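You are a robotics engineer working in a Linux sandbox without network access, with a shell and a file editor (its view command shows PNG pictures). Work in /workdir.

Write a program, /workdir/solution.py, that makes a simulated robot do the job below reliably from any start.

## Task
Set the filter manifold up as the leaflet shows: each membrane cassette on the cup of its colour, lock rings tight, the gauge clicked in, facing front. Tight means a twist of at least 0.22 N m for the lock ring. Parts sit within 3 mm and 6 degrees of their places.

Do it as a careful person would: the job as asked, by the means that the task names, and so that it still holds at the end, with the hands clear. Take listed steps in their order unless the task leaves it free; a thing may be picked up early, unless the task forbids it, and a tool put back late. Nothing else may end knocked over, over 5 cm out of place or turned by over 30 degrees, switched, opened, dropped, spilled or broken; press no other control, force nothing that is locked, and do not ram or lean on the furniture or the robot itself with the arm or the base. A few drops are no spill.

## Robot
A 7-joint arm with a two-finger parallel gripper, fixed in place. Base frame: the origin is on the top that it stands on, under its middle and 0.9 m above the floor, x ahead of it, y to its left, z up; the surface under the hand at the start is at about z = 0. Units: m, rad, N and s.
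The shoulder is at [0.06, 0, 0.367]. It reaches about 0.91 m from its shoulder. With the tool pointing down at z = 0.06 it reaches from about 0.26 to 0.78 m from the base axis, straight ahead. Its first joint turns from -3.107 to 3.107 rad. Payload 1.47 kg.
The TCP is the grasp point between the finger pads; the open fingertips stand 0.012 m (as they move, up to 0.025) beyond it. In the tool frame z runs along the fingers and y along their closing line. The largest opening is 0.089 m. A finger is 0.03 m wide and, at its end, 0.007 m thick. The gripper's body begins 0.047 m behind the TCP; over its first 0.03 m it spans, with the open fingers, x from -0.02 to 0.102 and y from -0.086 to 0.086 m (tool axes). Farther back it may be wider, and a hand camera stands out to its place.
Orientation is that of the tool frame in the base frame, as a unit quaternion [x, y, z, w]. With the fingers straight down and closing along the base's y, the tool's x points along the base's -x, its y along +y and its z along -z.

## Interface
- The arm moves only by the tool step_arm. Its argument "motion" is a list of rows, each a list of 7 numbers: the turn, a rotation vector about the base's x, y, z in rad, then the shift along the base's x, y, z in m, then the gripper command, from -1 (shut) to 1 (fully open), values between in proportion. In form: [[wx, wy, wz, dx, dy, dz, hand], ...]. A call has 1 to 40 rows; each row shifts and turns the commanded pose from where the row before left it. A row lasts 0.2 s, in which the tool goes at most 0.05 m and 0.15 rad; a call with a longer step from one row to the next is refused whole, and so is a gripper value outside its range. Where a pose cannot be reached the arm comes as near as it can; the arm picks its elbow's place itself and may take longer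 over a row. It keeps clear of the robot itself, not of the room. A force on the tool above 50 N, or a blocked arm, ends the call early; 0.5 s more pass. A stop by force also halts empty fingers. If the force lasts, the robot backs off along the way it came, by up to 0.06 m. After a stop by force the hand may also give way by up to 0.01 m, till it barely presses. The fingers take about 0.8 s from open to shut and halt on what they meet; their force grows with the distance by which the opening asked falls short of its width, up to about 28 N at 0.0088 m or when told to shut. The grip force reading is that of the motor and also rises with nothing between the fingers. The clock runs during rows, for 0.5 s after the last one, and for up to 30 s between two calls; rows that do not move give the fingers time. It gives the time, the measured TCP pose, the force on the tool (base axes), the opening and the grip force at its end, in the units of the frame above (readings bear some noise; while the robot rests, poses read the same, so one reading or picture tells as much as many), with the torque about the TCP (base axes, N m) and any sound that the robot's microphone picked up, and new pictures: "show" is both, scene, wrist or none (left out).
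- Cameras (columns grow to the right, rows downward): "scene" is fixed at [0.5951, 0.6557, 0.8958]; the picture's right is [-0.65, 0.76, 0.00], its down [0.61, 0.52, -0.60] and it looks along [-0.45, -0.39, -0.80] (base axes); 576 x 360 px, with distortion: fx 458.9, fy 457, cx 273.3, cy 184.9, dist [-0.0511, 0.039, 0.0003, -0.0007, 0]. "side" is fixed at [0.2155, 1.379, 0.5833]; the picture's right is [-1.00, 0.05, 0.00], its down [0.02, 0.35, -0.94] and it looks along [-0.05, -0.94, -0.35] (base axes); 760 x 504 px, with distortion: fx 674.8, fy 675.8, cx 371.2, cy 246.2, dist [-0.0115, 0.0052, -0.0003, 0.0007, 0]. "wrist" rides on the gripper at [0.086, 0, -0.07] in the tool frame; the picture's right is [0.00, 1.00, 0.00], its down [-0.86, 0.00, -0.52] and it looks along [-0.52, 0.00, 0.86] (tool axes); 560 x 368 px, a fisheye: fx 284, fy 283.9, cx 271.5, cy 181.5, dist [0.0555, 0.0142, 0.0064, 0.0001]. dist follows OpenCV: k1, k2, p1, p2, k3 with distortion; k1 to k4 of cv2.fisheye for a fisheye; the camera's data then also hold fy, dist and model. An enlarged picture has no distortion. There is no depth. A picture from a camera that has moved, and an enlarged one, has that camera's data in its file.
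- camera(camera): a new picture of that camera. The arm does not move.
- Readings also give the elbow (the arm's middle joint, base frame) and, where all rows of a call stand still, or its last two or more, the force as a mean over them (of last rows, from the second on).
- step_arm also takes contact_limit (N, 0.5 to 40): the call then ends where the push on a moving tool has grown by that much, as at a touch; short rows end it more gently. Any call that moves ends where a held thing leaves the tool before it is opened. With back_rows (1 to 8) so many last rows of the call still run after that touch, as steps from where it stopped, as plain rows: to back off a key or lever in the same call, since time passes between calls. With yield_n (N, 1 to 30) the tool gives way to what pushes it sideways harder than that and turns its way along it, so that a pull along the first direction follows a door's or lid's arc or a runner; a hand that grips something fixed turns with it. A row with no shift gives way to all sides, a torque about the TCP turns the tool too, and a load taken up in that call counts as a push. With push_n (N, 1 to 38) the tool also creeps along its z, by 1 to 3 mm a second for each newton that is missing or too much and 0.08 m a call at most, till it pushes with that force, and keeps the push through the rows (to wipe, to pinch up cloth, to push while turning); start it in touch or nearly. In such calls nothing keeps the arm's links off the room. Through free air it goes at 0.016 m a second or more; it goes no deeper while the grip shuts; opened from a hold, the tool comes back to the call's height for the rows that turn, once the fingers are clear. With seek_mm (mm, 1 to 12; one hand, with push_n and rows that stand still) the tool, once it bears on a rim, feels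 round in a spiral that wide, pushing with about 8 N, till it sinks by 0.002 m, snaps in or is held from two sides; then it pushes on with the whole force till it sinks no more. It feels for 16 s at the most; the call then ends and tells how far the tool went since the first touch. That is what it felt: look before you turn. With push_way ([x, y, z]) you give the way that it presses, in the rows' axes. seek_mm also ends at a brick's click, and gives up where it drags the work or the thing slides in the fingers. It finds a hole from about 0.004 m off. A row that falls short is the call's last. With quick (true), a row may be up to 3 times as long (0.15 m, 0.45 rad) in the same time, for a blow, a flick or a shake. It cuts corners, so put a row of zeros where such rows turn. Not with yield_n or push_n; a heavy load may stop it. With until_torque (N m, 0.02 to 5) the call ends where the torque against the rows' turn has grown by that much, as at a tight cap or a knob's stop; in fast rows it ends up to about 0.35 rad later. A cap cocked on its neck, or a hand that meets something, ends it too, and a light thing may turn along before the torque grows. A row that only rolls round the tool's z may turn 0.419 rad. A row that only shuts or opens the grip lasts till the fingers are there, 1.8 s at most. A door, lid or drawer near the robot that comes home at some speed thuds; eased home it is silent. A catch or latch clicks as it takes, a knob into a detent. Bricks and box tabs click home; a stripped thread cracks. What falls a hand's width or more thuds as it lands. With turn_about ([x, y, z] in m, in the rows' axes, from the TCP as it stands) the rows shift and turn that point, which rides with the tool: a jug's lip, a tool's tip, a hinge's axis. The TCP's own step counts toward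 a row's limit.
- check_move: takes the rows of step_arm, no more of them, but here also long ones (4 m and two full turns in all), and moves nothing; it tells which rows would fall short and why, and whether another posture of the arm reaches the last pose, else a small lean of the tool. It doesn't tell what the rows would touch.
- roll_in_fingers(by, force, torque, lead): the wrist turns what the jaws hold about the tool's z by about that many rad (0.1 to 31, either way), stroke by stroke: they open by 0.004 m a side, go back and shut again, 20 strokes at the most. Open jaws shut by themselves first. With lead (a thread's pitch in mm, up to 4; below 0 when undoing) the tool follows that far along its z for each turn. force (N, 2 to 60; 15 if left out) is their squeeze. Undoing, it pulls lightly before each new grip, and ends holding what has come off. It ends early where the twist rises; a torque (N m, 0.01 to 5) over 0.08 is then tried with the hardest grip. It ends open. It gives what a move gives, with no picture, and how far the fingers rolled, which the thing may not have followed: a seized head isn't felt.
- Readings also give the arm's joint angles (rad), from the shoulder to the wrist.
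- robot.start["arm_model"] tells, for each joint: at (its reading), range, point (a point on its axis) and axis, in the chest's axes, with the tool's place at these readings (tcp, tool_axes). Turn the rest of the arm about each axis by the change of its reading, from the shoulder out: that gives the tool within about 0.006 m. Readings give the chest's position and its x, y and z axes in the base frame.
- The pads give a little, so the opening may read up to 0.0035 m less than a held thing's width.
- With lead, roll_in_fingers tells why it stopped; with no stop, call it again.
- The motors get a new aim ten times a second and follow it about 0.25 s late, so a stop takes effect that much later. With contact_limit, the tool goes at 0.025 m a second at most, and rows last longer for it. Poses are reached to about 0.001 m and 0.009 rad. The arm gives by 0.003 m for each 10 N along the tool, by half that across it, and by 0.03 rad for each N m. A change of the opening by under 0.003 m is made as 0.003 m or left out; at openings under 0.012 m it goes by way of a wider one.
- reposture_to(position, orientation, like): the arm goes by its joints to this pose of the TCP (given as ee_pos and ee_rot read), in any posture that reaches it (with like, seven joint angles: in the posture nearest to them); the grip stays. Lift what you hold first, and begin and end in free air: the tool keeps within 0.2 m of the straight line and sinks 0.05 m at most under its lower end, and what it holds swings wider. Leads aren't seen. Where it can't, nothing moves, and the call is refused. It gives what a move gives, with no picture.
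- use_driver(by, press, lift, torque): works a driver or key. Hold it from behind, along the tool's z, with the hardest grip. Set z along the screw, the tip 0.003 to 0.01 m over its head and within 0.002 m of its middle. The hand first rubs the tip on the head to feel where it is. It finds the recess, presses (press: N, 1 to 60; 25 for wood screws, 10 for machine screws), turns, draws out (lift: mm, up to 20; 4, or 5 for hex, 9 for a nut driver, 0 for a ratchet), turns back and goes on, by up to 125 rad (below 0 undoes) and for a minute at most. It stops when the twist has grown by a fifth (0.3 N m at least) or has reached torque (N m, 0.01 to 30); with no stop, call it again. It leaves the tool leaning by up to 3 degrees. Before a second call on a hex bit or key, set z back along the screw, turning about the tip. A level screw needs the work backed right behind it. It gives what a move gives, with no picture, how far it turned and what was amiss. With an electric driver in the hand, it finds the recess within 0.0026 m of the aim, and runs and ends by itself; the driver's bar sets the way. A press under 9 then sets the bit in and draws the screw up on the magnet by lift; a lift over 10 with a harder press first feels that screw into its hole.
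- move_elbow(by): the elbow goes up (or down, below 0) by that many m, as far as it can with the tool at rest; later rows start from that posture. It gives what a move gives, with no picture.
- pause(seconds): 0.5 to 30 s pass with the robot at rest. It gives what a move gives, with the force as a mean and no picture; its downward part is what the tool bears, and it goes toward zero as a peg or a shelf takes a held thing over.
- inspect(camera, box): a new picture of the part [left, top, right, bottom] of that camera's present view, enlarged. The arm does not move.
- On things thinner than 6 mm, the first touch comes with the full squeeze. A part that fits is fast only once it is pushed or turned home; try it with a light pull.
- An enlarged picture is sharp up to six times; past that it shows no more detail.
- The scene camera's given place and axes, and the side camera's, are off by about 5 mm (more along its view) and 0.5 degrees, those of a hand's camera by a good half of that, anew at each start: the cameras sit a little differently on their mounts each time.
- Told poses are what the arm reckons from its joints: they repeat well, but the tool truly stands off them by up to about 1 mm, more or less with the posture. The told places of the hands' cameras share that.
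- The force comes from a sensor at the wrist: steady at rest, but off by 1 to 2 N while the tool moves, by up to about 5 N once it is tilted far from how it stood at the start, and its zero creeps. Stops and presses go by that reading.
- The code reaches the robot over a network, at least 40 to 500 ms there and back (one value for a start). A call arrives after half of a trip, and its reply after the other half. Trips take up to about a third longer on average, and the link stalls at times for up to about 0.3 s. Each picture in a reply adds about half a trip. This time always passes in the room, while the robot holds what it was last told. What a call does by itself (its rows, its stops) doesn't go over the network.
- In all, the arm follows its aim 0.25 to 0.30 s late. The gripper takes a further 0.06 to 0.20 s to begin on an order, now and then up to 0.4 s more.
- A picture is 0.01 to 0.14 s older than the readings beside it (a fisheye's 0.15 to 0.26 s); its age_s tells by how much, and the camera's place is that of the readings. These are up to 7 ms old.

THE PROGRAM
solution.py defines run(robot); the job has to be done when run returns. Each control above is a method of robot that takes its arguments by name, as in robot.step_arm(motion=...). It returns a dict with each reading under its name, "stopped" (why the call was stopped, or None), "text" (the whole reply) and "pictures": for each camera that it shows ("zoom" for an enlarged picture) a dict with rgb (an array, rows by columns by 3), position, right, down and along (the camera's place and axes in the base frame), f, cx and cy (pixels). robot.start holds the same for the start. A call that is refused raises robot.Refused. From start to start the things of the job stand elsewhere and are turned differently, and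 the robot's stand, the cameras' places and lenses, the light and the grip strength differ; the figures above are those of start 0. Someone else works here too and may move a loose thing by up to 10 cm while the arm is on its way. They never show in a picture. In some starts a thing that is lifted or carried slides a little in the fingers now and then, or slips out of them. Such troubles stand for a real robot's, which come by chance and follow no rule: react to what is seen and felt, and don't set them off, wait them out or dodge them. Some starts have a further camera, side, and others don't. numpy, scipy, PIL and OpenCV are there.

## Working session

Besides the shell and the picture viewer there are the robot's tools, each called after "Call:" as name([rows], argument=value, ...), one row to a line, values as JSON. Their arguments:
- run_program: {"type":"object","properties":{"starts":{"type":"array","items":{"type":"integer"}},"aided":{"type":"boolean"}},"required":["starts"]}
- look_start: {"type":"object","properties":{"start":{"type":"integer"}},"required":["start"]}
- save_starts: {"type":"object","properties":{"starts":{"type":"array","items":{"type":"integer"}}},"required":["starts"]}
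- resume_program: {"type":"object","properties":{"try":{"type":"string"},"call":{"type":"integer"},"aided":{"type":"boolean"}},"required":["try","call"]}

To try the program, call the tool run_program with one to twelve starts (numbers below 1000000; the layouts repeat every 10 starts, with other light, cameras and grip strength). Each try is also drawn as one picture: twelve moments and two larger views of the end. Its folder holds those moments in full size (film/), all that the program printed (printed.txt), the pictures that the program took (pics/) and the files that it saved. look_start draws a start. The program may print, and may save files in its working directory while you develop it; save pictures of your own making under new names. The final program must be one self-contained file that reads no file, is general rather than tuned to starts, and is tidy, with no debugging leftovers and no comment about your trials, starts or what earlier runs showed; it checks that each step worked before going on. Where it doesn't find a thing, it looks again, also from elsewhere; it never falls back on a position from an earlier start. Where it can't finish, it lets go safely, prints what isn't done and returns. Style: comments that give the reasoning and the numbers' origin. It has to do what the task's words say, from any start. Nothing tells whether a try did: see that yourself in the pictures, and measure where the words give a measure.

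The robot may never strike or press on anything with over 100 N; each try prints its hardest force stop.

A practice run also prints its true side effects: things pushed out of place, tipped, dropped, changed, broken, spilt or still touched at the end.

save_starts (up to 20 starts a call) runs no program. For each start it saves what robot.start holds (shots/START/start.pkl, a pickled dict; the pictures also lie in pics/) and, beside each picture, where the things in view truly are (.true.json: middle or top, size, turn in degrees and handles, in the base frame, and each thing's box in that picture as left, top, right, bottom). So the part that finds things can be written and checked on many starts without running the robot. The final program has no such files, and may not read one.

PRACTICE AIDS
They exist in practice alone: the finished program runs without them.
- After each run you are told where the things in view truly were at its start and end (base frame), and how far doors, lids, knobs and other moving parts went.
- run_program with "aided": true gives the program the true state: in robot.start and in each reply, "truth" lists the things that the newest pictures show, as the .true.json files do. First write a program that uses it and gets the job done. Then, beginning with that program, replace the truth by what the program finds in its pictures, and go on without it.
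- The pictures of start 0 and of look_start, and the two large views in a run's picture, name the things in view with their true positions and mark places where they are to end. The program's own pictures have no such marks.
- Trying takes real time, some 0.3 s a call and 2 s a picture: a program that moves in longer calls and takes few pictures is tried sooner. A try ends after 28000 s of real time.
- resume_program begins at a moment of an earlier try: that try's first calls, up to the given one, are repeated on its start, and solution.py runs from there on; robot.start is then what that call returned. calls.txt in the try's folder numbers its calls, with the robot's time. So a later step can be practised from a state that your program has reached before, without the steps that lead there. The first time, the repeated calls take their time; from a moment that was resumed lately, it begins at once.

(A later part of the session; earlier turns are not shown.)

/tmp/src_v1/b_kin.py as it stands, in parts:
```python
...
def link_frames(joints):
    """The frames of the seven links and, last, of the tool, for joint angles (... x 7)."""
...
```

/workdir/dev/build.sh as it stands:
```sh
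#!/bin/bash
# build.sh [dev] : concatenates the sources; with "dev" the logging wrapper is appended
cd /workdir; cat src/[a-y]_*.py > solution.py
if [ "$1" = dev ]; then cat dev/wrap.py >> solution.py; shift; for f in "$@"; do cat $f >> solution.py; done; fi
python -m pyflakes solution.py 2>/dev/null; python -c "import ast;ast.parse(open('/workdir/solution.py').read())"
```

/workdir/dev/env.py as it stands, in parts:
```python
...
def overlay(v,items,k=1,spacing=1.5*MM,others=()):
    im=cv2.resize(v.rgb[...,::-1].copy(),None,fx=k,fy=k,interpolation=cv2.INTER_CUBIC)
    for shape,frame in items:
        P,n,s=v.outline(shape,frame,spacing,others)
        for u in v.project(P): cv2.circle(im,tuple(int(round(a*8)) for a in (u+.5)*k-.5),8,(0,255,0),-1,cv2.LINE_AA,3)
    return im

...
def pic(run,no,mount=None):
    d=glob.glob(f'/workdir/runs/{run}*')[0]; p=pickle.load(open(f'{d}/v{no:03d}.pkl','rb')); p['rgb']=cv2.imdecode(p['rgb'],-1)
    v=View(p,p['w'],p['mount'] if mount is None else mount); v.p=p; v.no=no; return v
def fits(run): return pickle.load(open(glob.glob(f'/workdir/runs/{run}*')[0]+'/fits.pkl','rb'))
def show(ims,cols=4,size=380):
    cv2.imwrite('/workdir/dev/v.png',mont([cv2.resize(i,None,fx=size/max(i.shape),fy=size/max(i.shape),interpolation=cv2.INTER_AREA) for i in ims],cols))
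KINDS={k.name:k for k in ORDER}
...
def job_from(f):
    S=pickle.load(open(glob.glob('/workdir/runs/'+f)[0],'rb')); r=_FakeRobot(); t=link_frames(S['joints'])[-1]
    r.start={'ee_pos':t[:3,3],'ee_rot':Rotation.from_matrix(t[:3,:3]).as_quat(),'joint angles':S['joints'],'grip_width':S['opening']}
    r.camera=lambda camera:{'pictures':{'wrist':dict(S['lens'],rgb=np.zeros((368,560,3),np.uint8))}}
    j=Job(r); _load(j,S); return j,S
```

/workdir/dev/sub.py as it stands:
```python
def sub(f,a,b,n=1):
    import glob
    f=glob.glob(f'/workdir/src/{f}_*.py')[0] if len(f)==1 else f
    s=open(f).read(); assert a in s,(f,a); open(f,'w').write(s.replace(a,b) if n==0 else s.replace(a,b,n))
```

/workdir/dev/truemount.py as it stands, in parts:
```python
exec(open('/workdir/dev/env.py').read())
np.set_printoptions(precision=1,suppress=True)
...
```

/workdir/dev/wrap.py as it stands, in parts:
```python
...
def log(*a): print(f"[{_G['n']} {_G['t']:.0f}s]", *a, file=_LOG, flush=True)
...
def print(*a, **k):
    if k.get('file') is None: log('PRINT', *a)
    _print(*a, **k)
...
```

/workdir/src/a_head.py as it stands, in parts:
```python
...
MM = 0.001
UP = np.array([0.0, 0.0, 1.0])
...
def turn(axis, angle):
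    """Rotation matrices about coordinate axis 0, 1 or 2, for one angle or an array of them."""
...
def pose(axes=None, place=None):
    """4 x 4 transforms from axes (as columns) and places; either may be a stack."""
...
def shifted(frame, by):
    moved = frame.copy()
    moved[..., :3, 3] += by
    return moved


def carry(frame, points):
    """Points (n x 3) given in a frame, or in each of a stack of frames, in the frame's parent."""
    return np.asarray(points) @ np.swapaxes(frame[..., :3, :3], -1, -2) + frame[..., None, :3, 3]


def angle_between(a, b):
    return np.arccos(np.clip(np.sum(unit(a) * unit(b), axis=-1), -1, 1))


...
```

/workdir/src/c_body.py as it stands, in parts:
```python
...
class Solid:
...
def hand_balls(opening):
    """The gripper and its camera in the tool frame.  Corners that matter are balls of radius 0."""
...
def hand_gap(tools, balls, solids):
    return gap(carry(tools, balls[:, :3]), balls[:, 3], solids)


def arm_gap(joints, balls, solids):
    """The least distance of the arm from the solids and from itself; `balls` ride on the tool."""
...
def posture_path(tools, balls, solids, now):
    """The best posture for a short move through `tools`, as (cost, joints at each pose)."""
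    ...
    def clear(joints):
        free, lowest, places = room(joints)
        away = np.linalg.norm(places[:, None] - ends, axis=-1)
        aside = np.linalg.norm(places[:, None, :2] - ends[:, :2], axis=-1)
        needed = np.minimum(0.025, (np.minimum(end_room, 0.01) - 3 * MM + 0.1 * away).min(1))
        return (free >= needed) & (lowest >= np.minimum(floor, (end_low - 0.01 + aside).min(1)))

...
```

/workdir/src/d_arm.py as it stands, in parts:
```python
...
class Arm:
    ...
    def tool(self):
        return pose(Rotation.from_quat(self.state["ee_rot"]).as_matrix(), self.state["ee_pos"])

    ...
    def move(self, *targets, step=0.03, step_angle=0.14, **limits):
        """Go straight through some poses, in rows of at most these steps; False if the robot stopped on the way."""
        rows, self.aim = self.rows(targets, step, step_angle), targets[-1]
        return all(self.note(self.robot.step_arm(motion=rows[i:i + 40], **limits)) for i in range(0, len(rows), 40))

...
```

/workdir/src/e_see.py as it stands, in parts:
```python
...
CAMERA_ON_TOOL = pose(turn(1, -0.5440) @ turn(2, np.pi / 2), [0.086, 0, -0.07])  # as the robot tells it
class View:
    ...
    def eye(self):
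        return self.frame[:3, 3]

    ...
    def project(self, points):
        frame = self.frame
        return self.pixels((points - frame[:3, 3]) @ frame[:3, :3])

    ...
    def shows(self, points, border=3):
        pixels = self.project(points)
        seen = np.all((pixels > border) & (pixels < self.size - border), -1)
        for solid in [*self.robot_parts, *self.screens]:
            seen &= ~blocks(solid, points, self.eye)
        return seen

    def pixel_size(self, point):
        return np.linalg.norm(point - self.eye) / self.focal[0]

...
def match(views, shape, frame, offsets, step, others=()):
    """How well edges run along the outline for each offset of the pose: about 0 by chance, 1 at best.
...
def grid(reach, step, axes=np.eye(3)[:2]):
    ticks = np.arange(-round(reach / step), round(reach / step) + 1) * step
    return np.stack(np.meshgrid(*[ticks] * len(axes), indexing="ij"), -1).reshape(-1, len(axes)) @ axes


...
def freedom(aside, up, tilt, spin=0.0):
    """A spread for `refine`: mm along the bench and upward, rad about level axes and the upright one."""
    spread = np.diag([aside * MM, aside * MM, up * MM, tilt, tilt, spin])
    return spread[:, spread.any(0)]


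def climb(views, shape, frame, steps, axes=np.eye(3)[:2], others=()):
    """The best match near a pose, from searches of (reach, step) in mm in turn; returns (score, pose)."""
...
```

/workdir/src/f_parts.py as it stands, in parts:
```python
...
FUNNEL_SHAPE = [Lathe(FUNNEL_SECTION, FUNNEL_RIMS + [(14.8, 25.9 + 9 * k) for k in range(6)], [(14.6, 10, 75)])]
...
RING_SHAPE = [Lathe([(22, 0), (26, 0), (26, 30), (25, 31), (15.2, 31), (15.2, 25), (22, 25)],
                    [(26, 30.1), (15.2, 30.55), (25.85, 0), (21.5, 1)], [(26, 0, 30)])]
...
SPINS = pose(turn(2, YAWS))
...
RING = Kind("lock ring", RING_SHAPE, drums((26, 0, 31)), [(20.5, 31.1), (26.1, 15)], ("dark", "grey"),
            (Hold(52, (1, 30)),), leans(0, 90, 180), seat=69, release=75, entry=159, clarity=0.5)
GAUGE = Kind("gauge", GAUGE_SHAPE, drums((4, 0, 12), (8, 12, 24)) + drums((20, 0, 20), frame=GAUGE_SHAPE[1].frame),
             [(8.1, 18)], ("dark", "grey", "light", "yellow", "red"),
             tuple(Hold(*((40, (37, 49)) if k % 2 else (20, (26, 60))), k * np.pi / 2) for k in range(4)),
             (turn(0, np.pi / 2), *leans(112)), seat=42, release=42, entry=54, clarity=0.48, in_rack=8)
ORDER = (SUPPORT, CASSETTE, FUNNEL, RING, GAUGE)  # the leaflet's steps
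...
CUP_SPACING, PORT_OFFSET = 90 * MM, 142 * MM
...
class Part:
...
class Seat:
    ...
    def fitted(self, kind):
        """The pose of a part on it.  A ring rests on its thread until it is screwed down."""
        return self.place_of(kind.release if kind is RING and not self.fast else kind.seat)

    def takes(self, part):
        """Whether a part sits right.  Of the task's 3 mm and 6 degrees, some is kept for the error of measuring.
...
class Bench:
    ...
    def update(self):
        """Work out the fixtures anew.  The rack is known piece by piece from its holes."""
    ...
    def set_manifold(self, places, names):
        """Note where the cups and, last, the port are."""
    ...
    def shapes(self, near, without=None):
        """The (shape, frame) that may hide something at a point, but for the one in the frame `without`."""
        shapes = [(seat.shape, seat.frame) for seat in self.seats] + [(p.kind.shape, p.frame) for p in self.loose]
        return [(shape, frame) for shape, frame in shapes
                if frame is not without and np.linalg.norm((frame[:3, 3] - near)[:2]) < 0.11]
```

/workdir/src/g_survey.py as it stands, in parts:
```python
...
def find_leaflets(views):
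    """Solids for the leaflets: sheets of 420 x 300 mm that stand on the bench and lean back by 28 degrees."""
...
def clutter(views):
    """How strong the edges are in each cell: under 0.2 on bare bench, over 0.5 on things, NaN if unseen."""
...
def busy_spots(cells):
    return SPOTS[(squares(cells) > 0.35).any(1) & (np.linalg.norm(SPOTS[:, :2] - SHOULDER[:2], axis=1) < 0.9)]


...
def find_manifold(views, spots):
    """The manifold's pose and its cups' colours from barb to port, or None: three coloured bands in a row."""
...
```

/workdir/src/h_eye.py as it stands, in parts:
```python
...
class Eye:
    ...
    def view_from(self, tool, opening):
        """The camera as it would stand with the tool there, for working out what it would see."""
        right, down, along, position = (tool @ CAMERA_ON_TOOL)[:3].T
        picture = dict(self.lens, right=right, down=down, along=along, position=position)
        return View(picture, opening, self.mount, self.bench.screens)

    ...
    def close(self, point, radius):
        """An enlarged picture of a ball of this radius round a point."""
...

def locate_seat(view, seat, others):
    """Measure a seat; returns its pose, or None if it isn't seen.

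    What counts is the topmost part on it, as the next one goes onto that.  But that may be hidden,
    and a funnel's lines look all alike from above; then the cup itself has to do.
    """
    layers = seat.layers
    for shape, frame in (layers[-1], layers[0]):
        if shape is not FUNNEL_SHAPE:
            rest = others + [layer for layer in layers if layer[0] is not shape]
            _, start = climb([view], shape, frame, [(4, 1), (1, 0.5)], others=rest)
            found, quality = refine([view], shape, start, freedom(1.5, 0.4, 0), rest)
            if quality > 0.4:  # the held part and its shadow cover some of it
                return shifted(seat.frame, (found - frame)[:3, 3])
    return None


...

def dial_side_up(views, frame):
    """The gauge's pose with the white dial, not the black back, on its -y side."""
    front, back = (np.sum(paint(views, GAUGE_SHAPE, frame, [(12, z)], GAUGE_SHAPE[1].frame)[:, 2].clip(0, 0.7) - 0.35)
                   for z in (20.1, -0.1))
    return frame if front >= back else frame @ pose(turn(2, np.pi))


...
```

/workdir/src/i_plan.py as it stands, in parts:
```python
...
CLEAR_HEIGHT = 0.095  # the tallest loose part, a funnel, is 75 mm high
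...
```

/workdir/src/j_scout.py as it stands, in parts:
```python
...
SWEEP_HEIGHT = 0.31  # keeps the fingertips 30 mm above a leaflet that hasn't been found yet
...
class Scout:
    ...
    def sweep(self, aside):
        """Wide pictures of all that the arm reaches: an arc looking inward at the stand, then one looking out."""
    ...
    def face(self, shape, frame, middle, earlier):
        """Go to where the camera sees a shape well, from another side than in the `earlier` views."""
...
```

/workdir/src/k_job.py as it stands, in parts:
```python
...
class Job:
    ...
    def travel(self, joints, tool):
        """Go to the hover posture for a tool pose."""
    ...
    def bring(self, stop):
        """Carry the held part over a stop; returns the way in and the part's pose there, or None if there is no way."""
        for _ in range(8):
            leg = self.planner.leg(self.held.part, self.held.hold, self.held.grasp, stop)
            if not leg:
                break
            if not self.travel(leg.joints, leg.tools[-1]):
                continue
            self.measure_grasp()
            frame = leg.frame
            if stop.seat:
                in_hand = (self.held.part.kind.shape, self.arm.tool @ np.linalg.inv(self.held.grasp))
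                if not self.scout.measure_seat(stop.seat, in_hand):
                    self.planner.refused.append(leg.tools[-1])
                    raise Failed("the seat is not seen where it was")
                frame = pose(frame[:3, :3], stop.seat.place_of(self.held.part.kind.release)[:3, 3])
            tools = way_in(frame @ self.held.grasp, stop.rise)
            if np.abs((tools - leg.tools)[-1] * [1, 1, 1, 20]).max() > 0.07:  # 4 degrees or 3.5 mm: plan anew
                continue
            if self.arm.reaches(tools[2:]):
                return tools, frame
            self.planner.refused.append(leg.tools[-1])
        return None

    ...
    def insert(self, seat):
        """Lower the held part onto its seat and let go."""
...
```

View /workdir/dev/v.png

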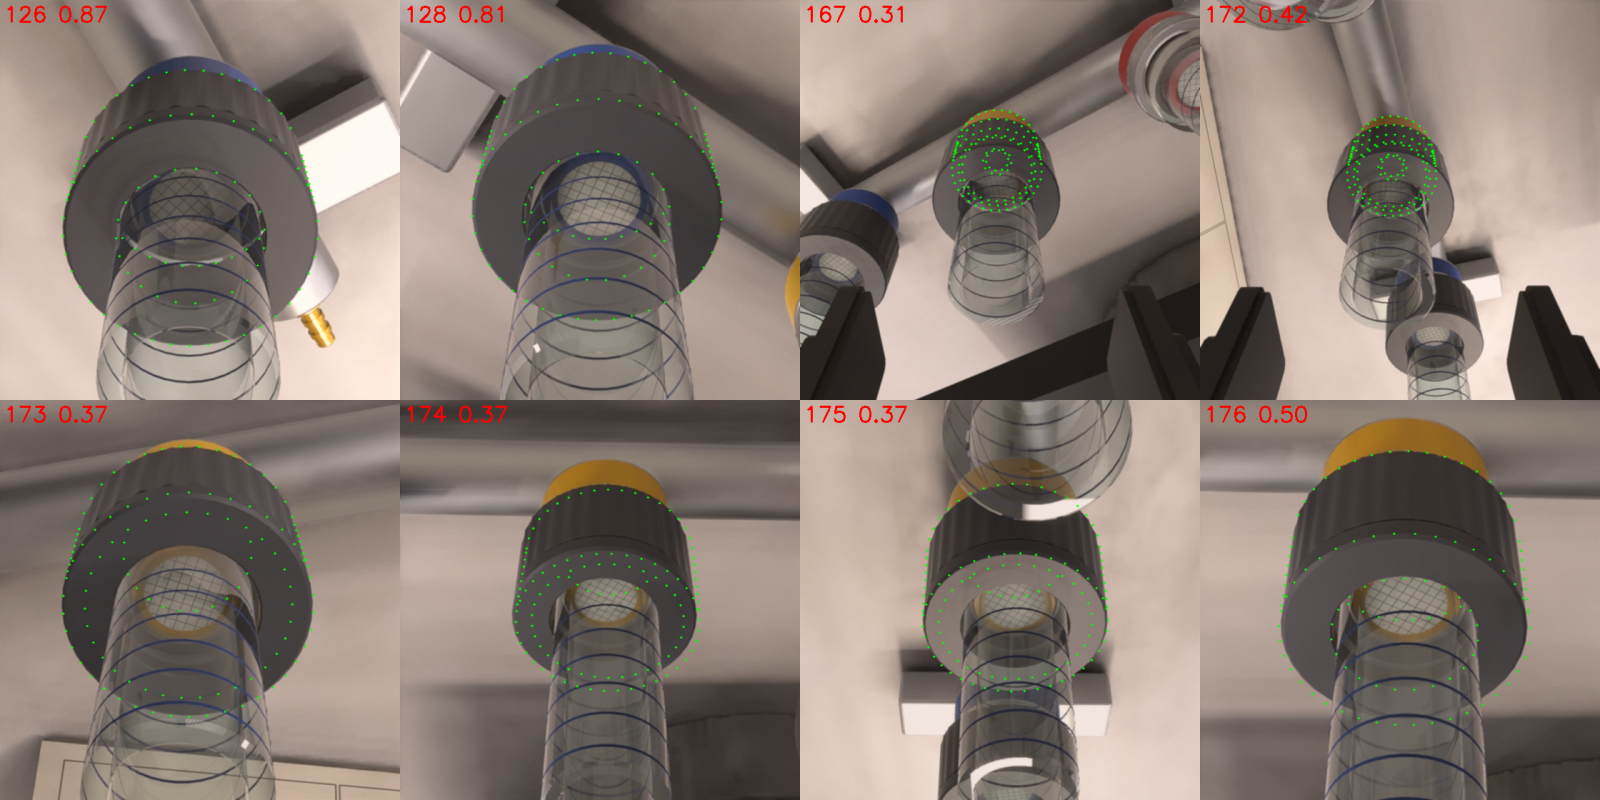

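```bash
cd /workdir; cat > /tmp/p2.py <<'E'
import sys; sys.path.insert(0,'/workdir/dev')
from sub import sub
s=open('/workdir/src/h_eye.py').read()
a=s.index('def locate_seat(view'); b=s.index('def dial_side_up')
s=s[:a]+'''def along_axis(views, shape, frame, heights, others):
    """The best match near an upright axis, at one of some heights (mm).

    In one picture a shift along the line of sight shows only as a slight change of size,
    so of two poses that look alike, the one nearer the axis wins, by 0.02 a mm.
    """
    offsets = (grid(4 * MM, MM)[:, None] + np.outer(heights, UP) * MM).reshape(-1, 3)
    scores = match(views, shape, frame, offsets, MM, others) - 20 * np.linalg.norm(offsets[:, :2], axis=1)
    return climb(views, shape, shifted(frame, offsets[scores.argmax()]), [(0.5, 0.5)], others=others)[1]


def locate_seat(view, seat, others):
    """Measure a seat; returns its pose, or None if it isn't seen.

    What counts is the topmost part on it, as the next one goes onto that.  But that may be hidden,
    and a funnel's lines look all alike from above; then the cup itself has to do.
    """
    layers = seat.layers
    for shape, frame in (layers[-1], layers[0]):
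        if shape is not FUNNEL_SHAPE:
            rest = others + [layer for layer in layers if layer[0] is not shape]
            start = along_axis([view], shape, frame, range(-6, 1) if shape is RING_SHAPE else [0], rest)
            found, quality = refine([view], shape, start, freedom(1.5, 0.4, 0), rest)
            if quality > 0.4:  # the held part and its shadow cover some of it
                return shifted(seat.frame, (found - frame)[:3, 3] * [1, 1, 0])
    return None


def locate_seated(views, kind, frame, others):
    """Measure a part that should sit in this pose, but may be higher or lower; returns (pose, quality)."""
    frame = along_axis(views, kind.shape, frame, range(-7 if kind is RING else -3, 9), others)
    return refine(views, kind.shape, frame, freedom(1, 2, 0.04, 0.08 * (kind is GAUGE)), others)


'''+s[b:]
open('/workdir/src/h_eye.py','w').write(s)
E
python /tmp/p2.py; cat > /tmp/t2.py <<'E'
exec(open('/workdir/dev/env.py').read())
np.set_printoptions(precision=1,suppress=True)
_ref=refine; Q=[]
def refine(*a):
    r=_ref(*a); Q.append(round(float(r[1]),2)); return r
for run in sys.argv[1:]:
    states=sorted(glob.glob(f'/workdir/runs/{run}/[sr]0*.pkl')+glob.glob(f'/workdir/runs/{run}/[sr]1*.pkl'),key=lambda f:f[-8:])
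    for f in fits(run):
        if f['who'][0] not in('measure_seat','look_on'): continue
        V=[pic(run,n) for n in f['views']]
        if not V or np.abs(f['start'][:3,3]).max()>2: continue
        st=[s for s in states if int(s[-8:-4])<=V[0].p['call']][-1]; job,S=job_from(st[len('/workdir/runs/'):]); b=job.bench
        for v in V: v.screens=b.screens
        seat=min(b.seats,key=lambda s:np.linalg.norm((s.frame-f['start'])[:2,3])); Q.clear()
        if f['who'][0]=='measure_seat':
            if isinstance(f['kind'],int) and f['kind']==5 and RING not in seat.stack: seat.stack.append(RING)
            before=seat.frame; fr=locate_seat(V[0],seat,b.shapes(seat.middle,seat.frame))
            T=[t for t in V[0].p['truth'] if 'support' in t['name'] or 'cass' in t['name'] or 'ring' in t['name']]; e=min([np.array(t['centre'])[:2]-before[:2,3] for t in T],key=np.linalg.norm,default=np.ones(2))+before[:2,3]
            print('seat',V[0].no,seat.name,len(seat.stack),f"old {f['q']:.2f}",Q,None if fr is None else (fr[:2,3]-e)*1000,'old',(f['frame'][:2,3]-e)*1000)
        elif f['kind'] in KINDS:
            k=KINDS[f['kind']]; seat.stack=[x for x in ORDER[:ORDER.index(k)] if k is not GAUGE]
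            w=seat.fitted(k); fr,q=locate_seated(V,k,w,b.shapes(carry(w,[k.middle])[0]))
            mid=carry(fr,[k.middle])[0]; T=[t for v in V for t in v.p['truth'] if t['name'].endswith(k.name)]
            e=min([mid-t['centre'] for t in T],key=np.linalg.norm,default=np.ones(3))*1000
            print('     on',f['views'],k.name,f"{f['q']:.2f} -> {q:.2f} err",e,'local',(fr-seat.frame)[:3,3]*1000,f'tilt {np.degrees(angle_between(fr[:3,2],UP)):.1f}',seat.takes(Part(k,fr,seat.name)))
E
python /tmp/t2.py 034_start30 034_start36
```

```text
seat 64 blue 0 old 0.88 [0.86] [-0.5  1.2] old [-0.4  1.3]
     on [65] support 0.82 -> 0.82 err [-1.3 -0.   0.1] local [ 0.1 -0.4 48.8] tilt 0.4 True
seat 69 yellow 0 old 0.89 [0.89] [-7.8  2.5] old [-7.7  2.5]
     on [70] support 0.86 -> 0.86 err [-0.4  1.4  0.4] local [ 0.2 -0.1 49. ] tilt 0.2 True
seat 74 red 0 old 0.87 [0.87] [-10.5   2.9] old [-10.5   2.9]
     on [75] support 0.87 -> 0.87 err [-0.5  0.6  0.3] local [-0.  -0.2 48.9] tilt 0.1 True
seat 79 blue 1 old 0.61 [0.8] [0.4 1.5] old [0.2 1.8]
     on [80] cassette 0.98 -> 0.98 err [ 0.5  1.7 -0.1] local [ 0.4 -0.1 79.3] tilt 0.1 True
seat 91 yellow 1 old 0.74 [0.81] [-0.4  1.5] old [-0.7  1.5]
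     on [92] cassette 0.96 -> 0.96 err [-0.6  0.8 -0.7] local [ 0.1 -0.7 78.6] tilt 0.4 True
seat 96 red 1 old 0.74 [0.8] [-1.4 -2. ] old [-1.4 -1.7]
     on [97] cassette 0.97 -> 0.97 err [-0.7 -1.8  0.4] local [-0.3 -0.2 79.3] tilt 0.4 True
seat 101 blue 2 old 0.66 [0.9] [-0.6  0.5] old [-0.7  0.5]
     on [102] funnel 0.63 -> 0.64 err [-1.4  0.7 -0.6] local [ 0.4  0.1 82.7] tilt 0.3 True
seat 106 yellow 2 old 0.49 [0.94] [0.2 0.5] old [-0.   0.6]
     on [107] funnel 0.63 -> 0.63 err [0.3 1.1 0.5] local [ 0.4 -0.5 83.9] tilt 0.1 True
seat 111 red 2 old 0.56 [0.94] [0.3 0.3] old [0.8 0.6]
     on [112] funnel 0.62 -> 0.62 err [0.2 1.3 0.8] local [ 0.2 -0.3 83.6] tilt 0.2 True
seat 116 blue 3 old 0.32 [0.51] [ 2.3 -1.1] old [ 2.7 -1. ]
     on [119] funnel 0.61 -> 0.70 err [-0.4  0.  -0.8] local [ 1.4 -0.8 82.5] tilt 0.5 True
     on [121] funnel 0.60 -> 0.61 err [ 0.6 -1.   1.2] local [ 0.5 -2.7 84.6] tilt 0.2 True
seat 125 blue 3 old 0.36 [0.56] [ 1.9 -1.1] old [ 2.  -1.1]
     on [126] lock ring 0.87 -> 0.84 err [ 1.6 -0.9  0.2] local [ 4.3 -2.5 74.5] tilt 0.3 False
seat 127 blue 4 old 0.36 [0.75] [-1.6  0.4] old [-1.7  0.4]
     on [128] lock ring 0.81 -> 0.81 err [-0.4  1.9  0.6] local [ 0.3  1.5 68.8] tilt 0.2 True
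seat 132 yellow 3 old 0.34 [0.44] [-1.2  1.5] old [-0.6  0.7]
     on [135] funnel 0.67 -> 0.62 err [-0.6 -0.9  0. ] local [ 0.8 -2.5 83.4] tilt 0.6 True
     on [137] funnel 0.65 -> 0.67 err [-0.3 -1.1  0.6] local [ 0.1 -2.7 83.4] tilt 0.4 True
seat 141 yellow 3 old 0.29 [0.49] [-1.8  0.9] old [-1.5 -0. ]
     on [144] funnel 0.63 -> 0.64 err [-1.1 -0.9 -0.7] local [ 0.1 -2.7 82.7] tilt 0.4 True
     on [144, 145] funnel 0.37 -> 0.60 err [ 0.6 -0.9  1.2] local [ 1.6 -2.6 84.6] tilt 0.2 True
     on [144, 145, 146] funnel 0.29 -> 0.47 err [ 0.7 -0.9  1.3] local [ 1.8 -2.6 84.7] tilt 0.2 True
     on [148] funnel 0.56 -> 0.60 err [ 0.2 -0.9  0.6] local [ 0.2 -2.6 83.5] tilt 0.3 True
seat 152 yellow 2 old 0.60 [0.0, 0.82] [-1.1  0.7] old [-1.1  0.6]
     on [153] funnel 0.64 -> 0.64 err [0.  1.2 0.5] local [ 0.1 -0.4 83.9] tilt 0.0 True
seat 165 yellow 3 old 0.38 [0.46] [-0.3  1.2] old [-0.2  1. ]
     on [166] lock ring 0.89 -> 0.89 err [-0.4  0.8  0.7] local [-0.4 -0.8 75.1] tilt 0.3 True
seat 167 yellow 4 old 0.31 [0.52] [1.9 1.9] old [2.1 1.8]
seat 168 yellow 4 old 0.25 [0.58] [3.  1.9] old [2.8 1.8]
seat 169 yellow 4 old 0.27 [0.39, 0.13] None old [3.  1.6]
seat 170 yellow 4 old 0.33 [0.56] [3.4 1.2] old [3.2 1.1]
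seat 171 yellow 4 old 0.35 [0.57] [3.7 0.9] old [3.6 0.8]
seat 172 yellow 4 old 0.42 [0.66] [3.8 0.4] old [3.8 0.4]
     on [173] lock ring 0.42 -> 0.88 err [ 0.1 -2.   0.9] local [ 0.2 -3.7 69.3] tilt 0.2 True
     on [173, 174] lock ring 0.39 -> 0.90 err [ 0.2 -1.3  0.6] local [ 0.3 -3.  68.9] tilt 0.2 True
     on [173, 174, 175] lock ring 0.30 -> 0.82 err [-0.1 -1.1  0.5] local [-0.  -2.7 68.9] tilt 0.2 True
     on [176] lock ring 0.50 -> 0.50 err [ 3.2 -0.7  4.8] local [-0.8 -1.3 72.9] tilt 1.0 True
     on [212] funnel 0.61 -> 0.57 err [ 0.5 -1.  -0.5] local [ 0.9 -2.8 82.3] tilt 0.5 True
seat 84 blue 0 old 0.88 [0.88] [-0.2 -8.5] old [-0.3 -8.5]
     on [85] support 0.81 -> 0.82 err [-0.9 -0.3  0.4] local [-0.6  0.2 49.3] tilt 0.2 True
seat 116 yellow 0 old 0.88 [0.88] [ 4.7 -8.7] old [ 4.7 -8.7]
     on [117] support 0.77 -> 0.77 err [-0.  -1.5 -0.1] local [ 0.4  0.1 48.7] tilt 0.3 True
seat 121 red 0 old 0.85 [0.85] [-16.5  -5.8] old [-16.4  -5.8]
     on [122] support 0.84 -> 0.84 err [-0.3 -0.4  0.2] local [ 0.1 -0.6 49. ] tilt 0.1 True
seat 126 blue 1 old 0.60 [0.73] [-0.6 -0.2] old [-0.1 -0.1]
seat 128 blue 1 old 0.67 [0.77] [-0.6 -0.2] old [-0.1 -0.1]
     on [129] cassette 0.95 -> 0.95 err [-0.3 -0.2  0.4] local [-0.1 -0.  79.5] tilt 0.4 True
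seat 133 yellow 1 old 0.59 [0.37, 0.68] [0.4 1.3] old [0.5 1.6]
     on [134] cassette 0.98 -> 0.98 err [-0.2  0.3 -0.2] local [ 0.3 -0.3 79.1] tilt 0.2 True
seat 138 red 1 old 0.65 [0.8] [-1.1 -1.2] old [-1.2 -0.6]
     on [139] cassette 0.98 -> 0.98 err [-1.  -0.8 -0.5] local [ 0.1 -0.2 78.5] tilt 0.3 True
seat 143 blue 2 old 0.62 [0.91] [-0.6 -0.3] old [-0.  -0.1]
     on [144] funnel 0.63 -> 0.67 err [-0.6 -0.1  0.5] local [ 0.6  0.  83.5] tilt 0.4 True
seat 148 yellow 2 old 0.52 [0.95] [-0.6  0.2] old [-1.   0.1]
     on [149] funnel 0.66 -> 0.66 err [-0.3  0.1  0.8] local [ 0.  -1.  84.2] tilt 0.5 True
seat 153 red 2 old 0.71 [0.98] [-1.  -0.3] old [-1.1 -0.5]
     on [154] funnel 0.67 -> 0.66 err [-0.4 -0.4  0.7] local [ 0.7 -0.1 83.9] tilt 0.2 True
seat 158 blue 3 old 0.39 [0.48] [-0.2 -0.4] old [ 0.1 -0.3]
     on [159] lock ring 0.86 -> 0.86 err [ 0.  -0.3  0.5] local [ 0.  -0.3 74.5] tilt 0.1 True
seat 160 blue 4 old 0.34 [0.69] [ 0.6 -0.9] old [ 1.5 -0.5]
seat 161 blue 4 old 0.25 [0.71] [ 0.1 -1.1] old [ 1. -1.]
seat 162 blue 4 old 0.30 [0.58] [ 0.8 -1. ] old [ 0.8 -0.4]
seat 163 blue 4 old 0.32 [0.69] [-0.  -0.9] old [ 0.2 -0.7]
seat 164 blue 4 old 0.33 [0.61] [-0.2 -0.3] old [-0.  -0.3]
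seat 165 blue 4 old 0.44 [0.61] [-0.2 -0.6] old [ 0.2 -0.5]
     on [166] lock ring 0.87 -> 0.87 err [ 0.3 -0.1  0.5] local [ 0.1  0.3 68.7] tilt 0.2 True
seat 170 yellow 3 old 0.31 [0.46] [0.3 0.4] old [-0.1 -0.9]
     on [173] funnel 0.62 -> 0.62 err [-0.1  0.5  0.8] local [-0.1 -0.6 84.3] tilt 0.1 True
     on [175] funnel 0.69 -> 0.69 err [-1.3  0.5 -1.4] local [ 1.   1.  81.8] tilt 0.3 True
seat 179 yellow 3 old 0.32 [0.59] [-1.1  0. ] old [-0.7 -1.5]
     on [183] funnel 0.68 -> 0.58 err [-0.4  1.1 -1.9] local [-0.4  0.  81.5] tilt 0.1 True
     on [185] funnel 0.68 -> 0.68 err [-0.5  0.5 -0.6] local [ 1.7  0.9 82.6] tilt 0.2 True
seat 197 yellow 3 old 0.30 [0.55] [-0.5 -0.2] old [-0.5 -1.7]
     on [200] funnel 0.63 -> 0.63 err [-0.1  0.5  0.7] local [-0.1 -0.6 84.2] tilt 0.2 True
     on [202] funnel 0.68 -> 0.68 err [-1.2  0.5 -1.5] local [ 1.1  1.  81.7] tilt 0.4 True
seat 213 yellow 3 old 0.37 [0.62] [0.3 0.7] old [ 0.2 -0.8]
     on [214] lock ring 0.84 -> 0.85 err [0.2 0.  0.4] local [ 0.2 -2.1 74.8] tilt 0.1 True
seat 215 yellow 4 old 0.41 [0.45] [-0.7  0.9] old [-0.1 -0. ]
     on [216] lock ring 0.79 -> 0.79 err [-0.  -0.3  0.2] local [ 0.1 -0.2 68.5] tilt 0.1 True
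seat 231 red 3 old 0.29 [0.56] [ 0.1 -0.7] old [ 0.7 -0. ]
     on [234] funnel 0.68 -> 0.69 err [-0.3 -0.  -1.5] local [ 1.1 -0.5 81.6] tilt 0.4 True
seat 239 red 3 old 0.32 [0.59] [-0.  -1.3] old [ 0.9 -0.7]
     on [242] funnel 0.69 -> 0.69 err [-0.7 -0.2 -1.6] local [ 0.7 -0.7 81.5] tilt 0.4 True
seat 247 red 3 old 0.36 [0.58] [-0.2 -1. ] old [ 0.7 -0.4]
     on [248] lock ring 0.82 -> 0.83 err [-0.3  0.  -0.1] local [ 0.8 -1.4 74. ] tilt 0.1 True
seat 249 red 4 old 0.36 [0.46] [-1.4 -0.7] old [-0.6 -1.1]
     on [250] lock ring 0.81 -> 0.81 err [-0.  -0.1  0.2] local [-1.4  0.  68.4] tilt 0.0 True
seat 254 port 0 old 0.92 [0.92] [ -6.7 -51.6] old [ -6.7 -51.6]
seat 256 port 0 old 0.90 [0.89] [ -6.9 -51.4] old [ -6.9 -51.4]
seat 258 port 0 old 0.90 [0.89] [ -6.8 -51.4] old [ -6.8 -51.3]
seat 267 port 0 old 0.92 [0.92] [ -6.8 -51.1] old [ -6.8 -51.1]
seat 269 port 0 old 0.87 [0.87] [ -6.9 -51.2] old [ -6.9 -51.2]
     on [270] gauge 0.55 -> 0.73 err [0.1 0.6 0.2] local [-0.2 -0.3 42.7] tilt 0.3 True
```

```bash
cd /workdir; cat > /tmp/t3.py <<'E'
exec(open('/workdir/dev/env.py').read())
np.set_printoptions(precision=1,suppress=True)
ims=[]
for run,no,st,si in (('034_start30',172,'r0770',1),('034_start30',169,'r0770',1),('034_start30',176,'r0770',1),('034_start36',215,None,1)):
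    v=pic(run,no)
    states=sorted(glob.glob(f'/workdir/runs/{run}/[sr][01]*.pkl'),key=lambda f:f[-8:]); st=[s for s in states if int(s[-8:-4])<=v.p['call']][-1]
    job,S=job_from(st[len('/workdir/runs/'):]); b=job.bench; seat=b.seats[si]; seat.stack=list(ORDER[:4]); seat.fast=False
    L_=seat.layers; rest=L_[:-1]
    fr=along_axis([v],RING_SHAPE,L_[-1][1],range(-6,1),rest); f2,q=refine([v],RING_SHAPE,fr,freedom(1.5,.4,0),rest)
    print(no,seat.frame[:3,3]*1000,fr[:3,3]*1000,f2[:3,3]*1000,q,[t['centre'] for t in v.p['truth'] if 'ring' in t['name']], v.pixel_size(fr[:3,3])*1000, v.tool[:3,3]*1000, v.eye*1000)
    im=overlay(v,[(RING_SHAPE,f2)],k=3,spacing=4*MM,others=rest); c=((v.project(carry(f2,[RING.middle])[0]))*3).astype(int); r=int(.036/v.pixel_size(f2[:3,3])*3)
    ims.append(im[max(c[1]-r,0):c[1]+r,max(c[0]-r,0):c[0]+r])
show(ims,2,600)
E
python /tmp/t3.py; python dev/truemount.py 034_start30 034_start36
```

```text
172 [259.9  72.6   0.1] [263.9  71.6  75.1] [263.8  71.4  75.2] 0.6602696432676949 [[0.26, 0.071, 0.09], [0.315, -0.256, 0.016], [0.263, 0.161, 0.084]] 0.34049077392267224 [259.6  72.1 190.4] [238.1 -10.  256.5]
169 [259.9  72.6   0.1] [262.4  73.6  73.1] [262.   73.9  73.2] 0.39255986145207117 [[0.26, 0.071, 0.09], [0.315, -0.256, 0.016], [0.263, 0.161, 0.084]] 0.34306583865002815 [260.   71.6 190.4] [303.3  -1.9 256. ]
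176 [263.8  71.4   0.4] [263.8  70.4  73.4] [263.6  71.   73.4] 0.4244737961164666 [[0.26, 0.071, 0.084], [0.315, -0.256, 0.016], [0.263, 0.161, 0.084]] 0.1654613694109625 [339.3  71.5 212.3] [424.3  72.4 278.2]
215 [231.   77.1   0.1] [230.5  76.1  72.1] [230.3  75.9  72.1] 0.4500930330770729 [[0.242, 0.165, 0.084], [0.231, 0.075, 0.09], [0.288, -0.296, 0.016]] 0.34505624489363174 [231.3  75.9 190.1] [262.5  -1.5 261.2]
034_start30 58 true mount [ 2.7 -2.9  4.8 -3.6 -4.6  3.6] frame [ 0.   0.6  0.5 -4. ] rms [0.7 0.5 0.5] used [-0.9 -1.4  4. ] [  1.4   9.4 -10.2]
034_start36 76 true mount [ 2.   1.5  0.8 -8.4  2.3  0. ] frame [0.  0.1 0.5 0.3] rms [0.3 0.4 0.6] used [1.4 2.8 0.4] [-4.5  3.1  2.4]
```

View /workdir/dev/v.png

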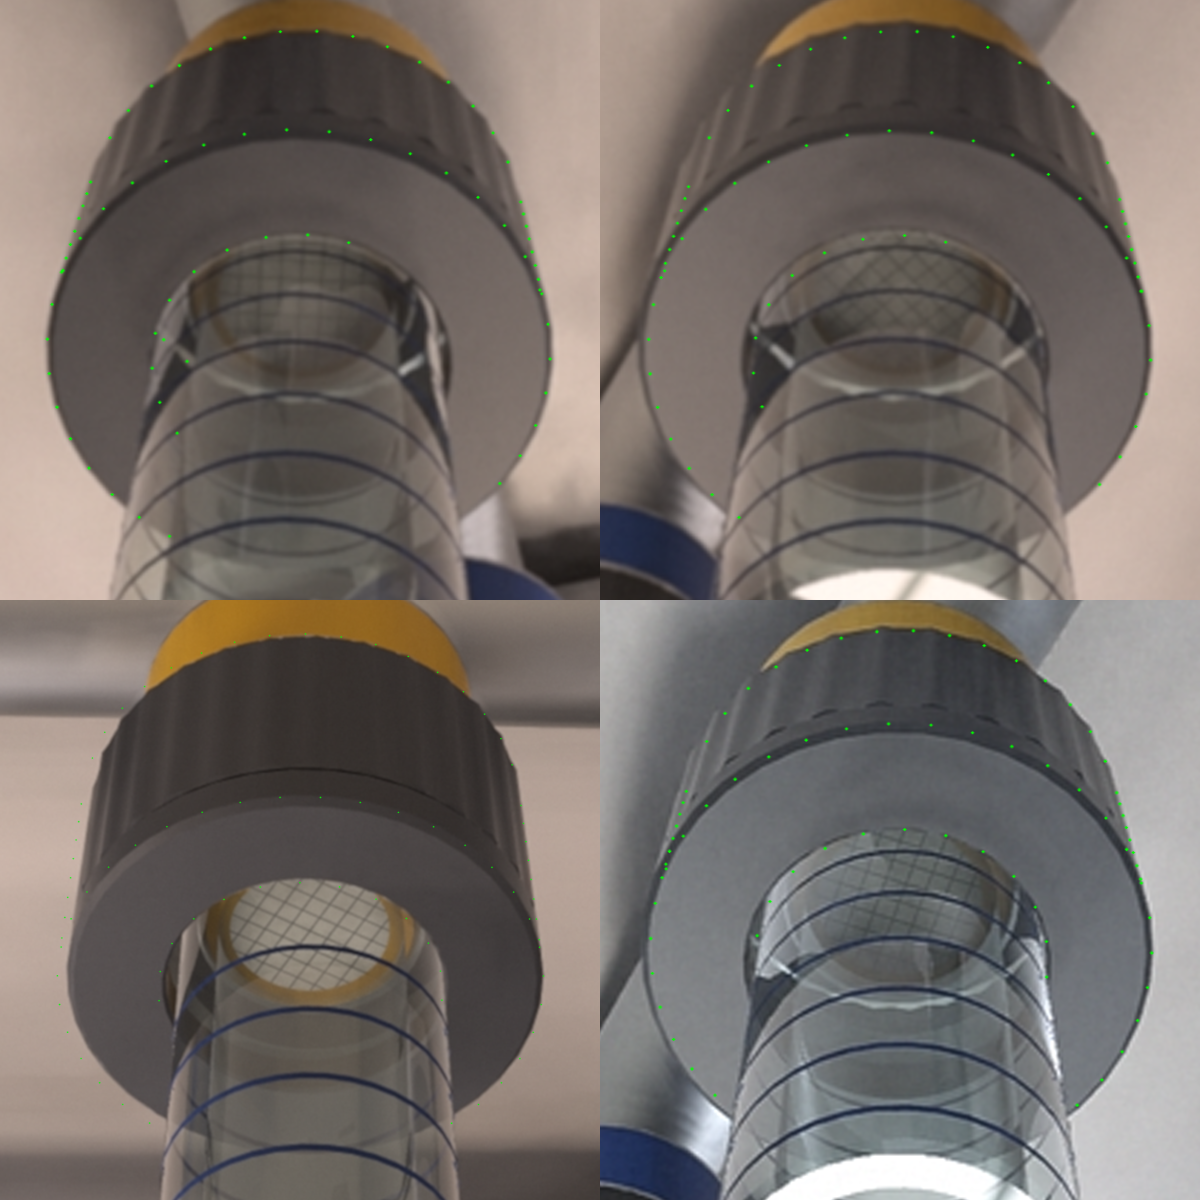

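```bash
cd /workdir; head -c 600 runs/034_start30/calls.txt; cat > /tmp/exp.py <<'E'

def experiment(robot):
    job = Job(robot); s = job.scout; arm = job.arm; eye = job.eye; b = job.bench
    arm.move(shifted(arm.tool, max(SWEEP_HEIGHT + 0.02 - arm.tool[2, 3], 0) * UP), step=0.04)
    views = s.sweep(0); b.leaflets = find_leaflets(views); b.update()
    frame, colours = find_manifold(views, busy_spots(clutter(views)))
    b.set_manifold(carry(frame, np.outer([-CUP_SPACING, 0, CUP_SPACING, PORT_OFFSET], [1, 0, 0])), [*colours, "port"])
    seats = b.seats; out = []
    def shoot(tag):
        arm.rest(); side = eye.view_from(arm.tool, arm.opening)
        for i, seat in enumerate(seats):
            if side.shows(seat.middle + grid(0.02, 0.02), 10).mean() > 0.8:
                v = eye.close(seat.middle, 0.035); out.append((tag, i, v.no, arm.joints, arm.tool))
        return side
    sides = []
    for k in range(6):
        _G['dist'] = (0.33,) if k % 2 == 0 else (0.185,)
        if s.face(seats[1].shape, seats[1].frame, seats[1].middle, sides[k % 2::2]): sides.append(shoot(('face', k)))
    balls, solids = hand_balls(arm.opening), b.solids()
    for name, place, z in (('low', seats[1].frame[:3, 3], .135), ('high', (seats[1].frame[:3, 3] + seats[2].frame[:3, 3]) / 2, .24)):
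        tools = pose(place=place + z * UP) @ SPINS[::2] @ pose(turn(1, np.pi))
        best = None
        for t in tools:
            c, j = posture_path(t[None], balls, solids, arm.joints)
            if np.isfinite(c):
                q = np.tile(j[0], (5, 1)); q[:, 6] = np.radians([-150, -75, 0, 75, 150])
                ok = (hand_gap(link_frames(q)[-1], balls, solids) > .005) & (arm_gap(q, balls, solids) > 0)
                if best is None or c - ok.sum() < best[0]: best = (c - ok.sum(), q[ok])
        log('spin', name, best and len(best[1]))
        for q in (best[1] if best else []):
            if arm.travel(q, balls, solids, CLEAR_HEIGHT): shoot((name, 0)); log(np.abs(arm.joints - q).max())
    pickle.dump(dict(out=out, seats=[x.frame for x in seats], leaflets=[(x.frame, x.half, x.margin) for x in b.leaflets]), open('cal.pkl', 'wb'))
def stations(point):
    level = SPINS[::2, :3, :3] @ turn(1, np.pi)
    sight = level @ [-np.sin(0.7), 0, np.cos(0.7)]
    return np.concatenate([pose(axes, point - distance * sight - axes @ CAMERA_ON_TOOL[:3, 3])
                           for axes in (level, level @ turn(1, -0.35)) for distance in _G['dist']])
E
dev/build.sh dev /tmp/exp.py
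```

```text
1 0.1 s camera
2 1.2 s step_arm
3 2.0 s step_arm
4 4.3 s reposture_to
5 7.1 s reposture_to
6 9.1 s reposture_to
7 10.1 s pause
8 10.2 s camera
9 12.2 s reposture_to
10 13.4 s reposture_to
11 14.4 s pause
12 14.5 s camera
13 16.0 s reposture_to
14 17.0 s pause
15 17.1 s camera
16 18.7 s reposture_to
17 19.8 s pause
18 19.8 s camera
19 21.4 s reposture_to
20 22.5 s pause
21 22.5 s camera
22 25.6 s reposture_to
23 28.0 s reposture_to
24 29.4 s reposture_to
25 30.9 s reposture_to
26 32.0 s pause
27 32.0 s camera
28 35.3 s reposture_to
29 36.8 s reposture_to
30 38.5 s reposture_to
31 40.3 s repostu
```

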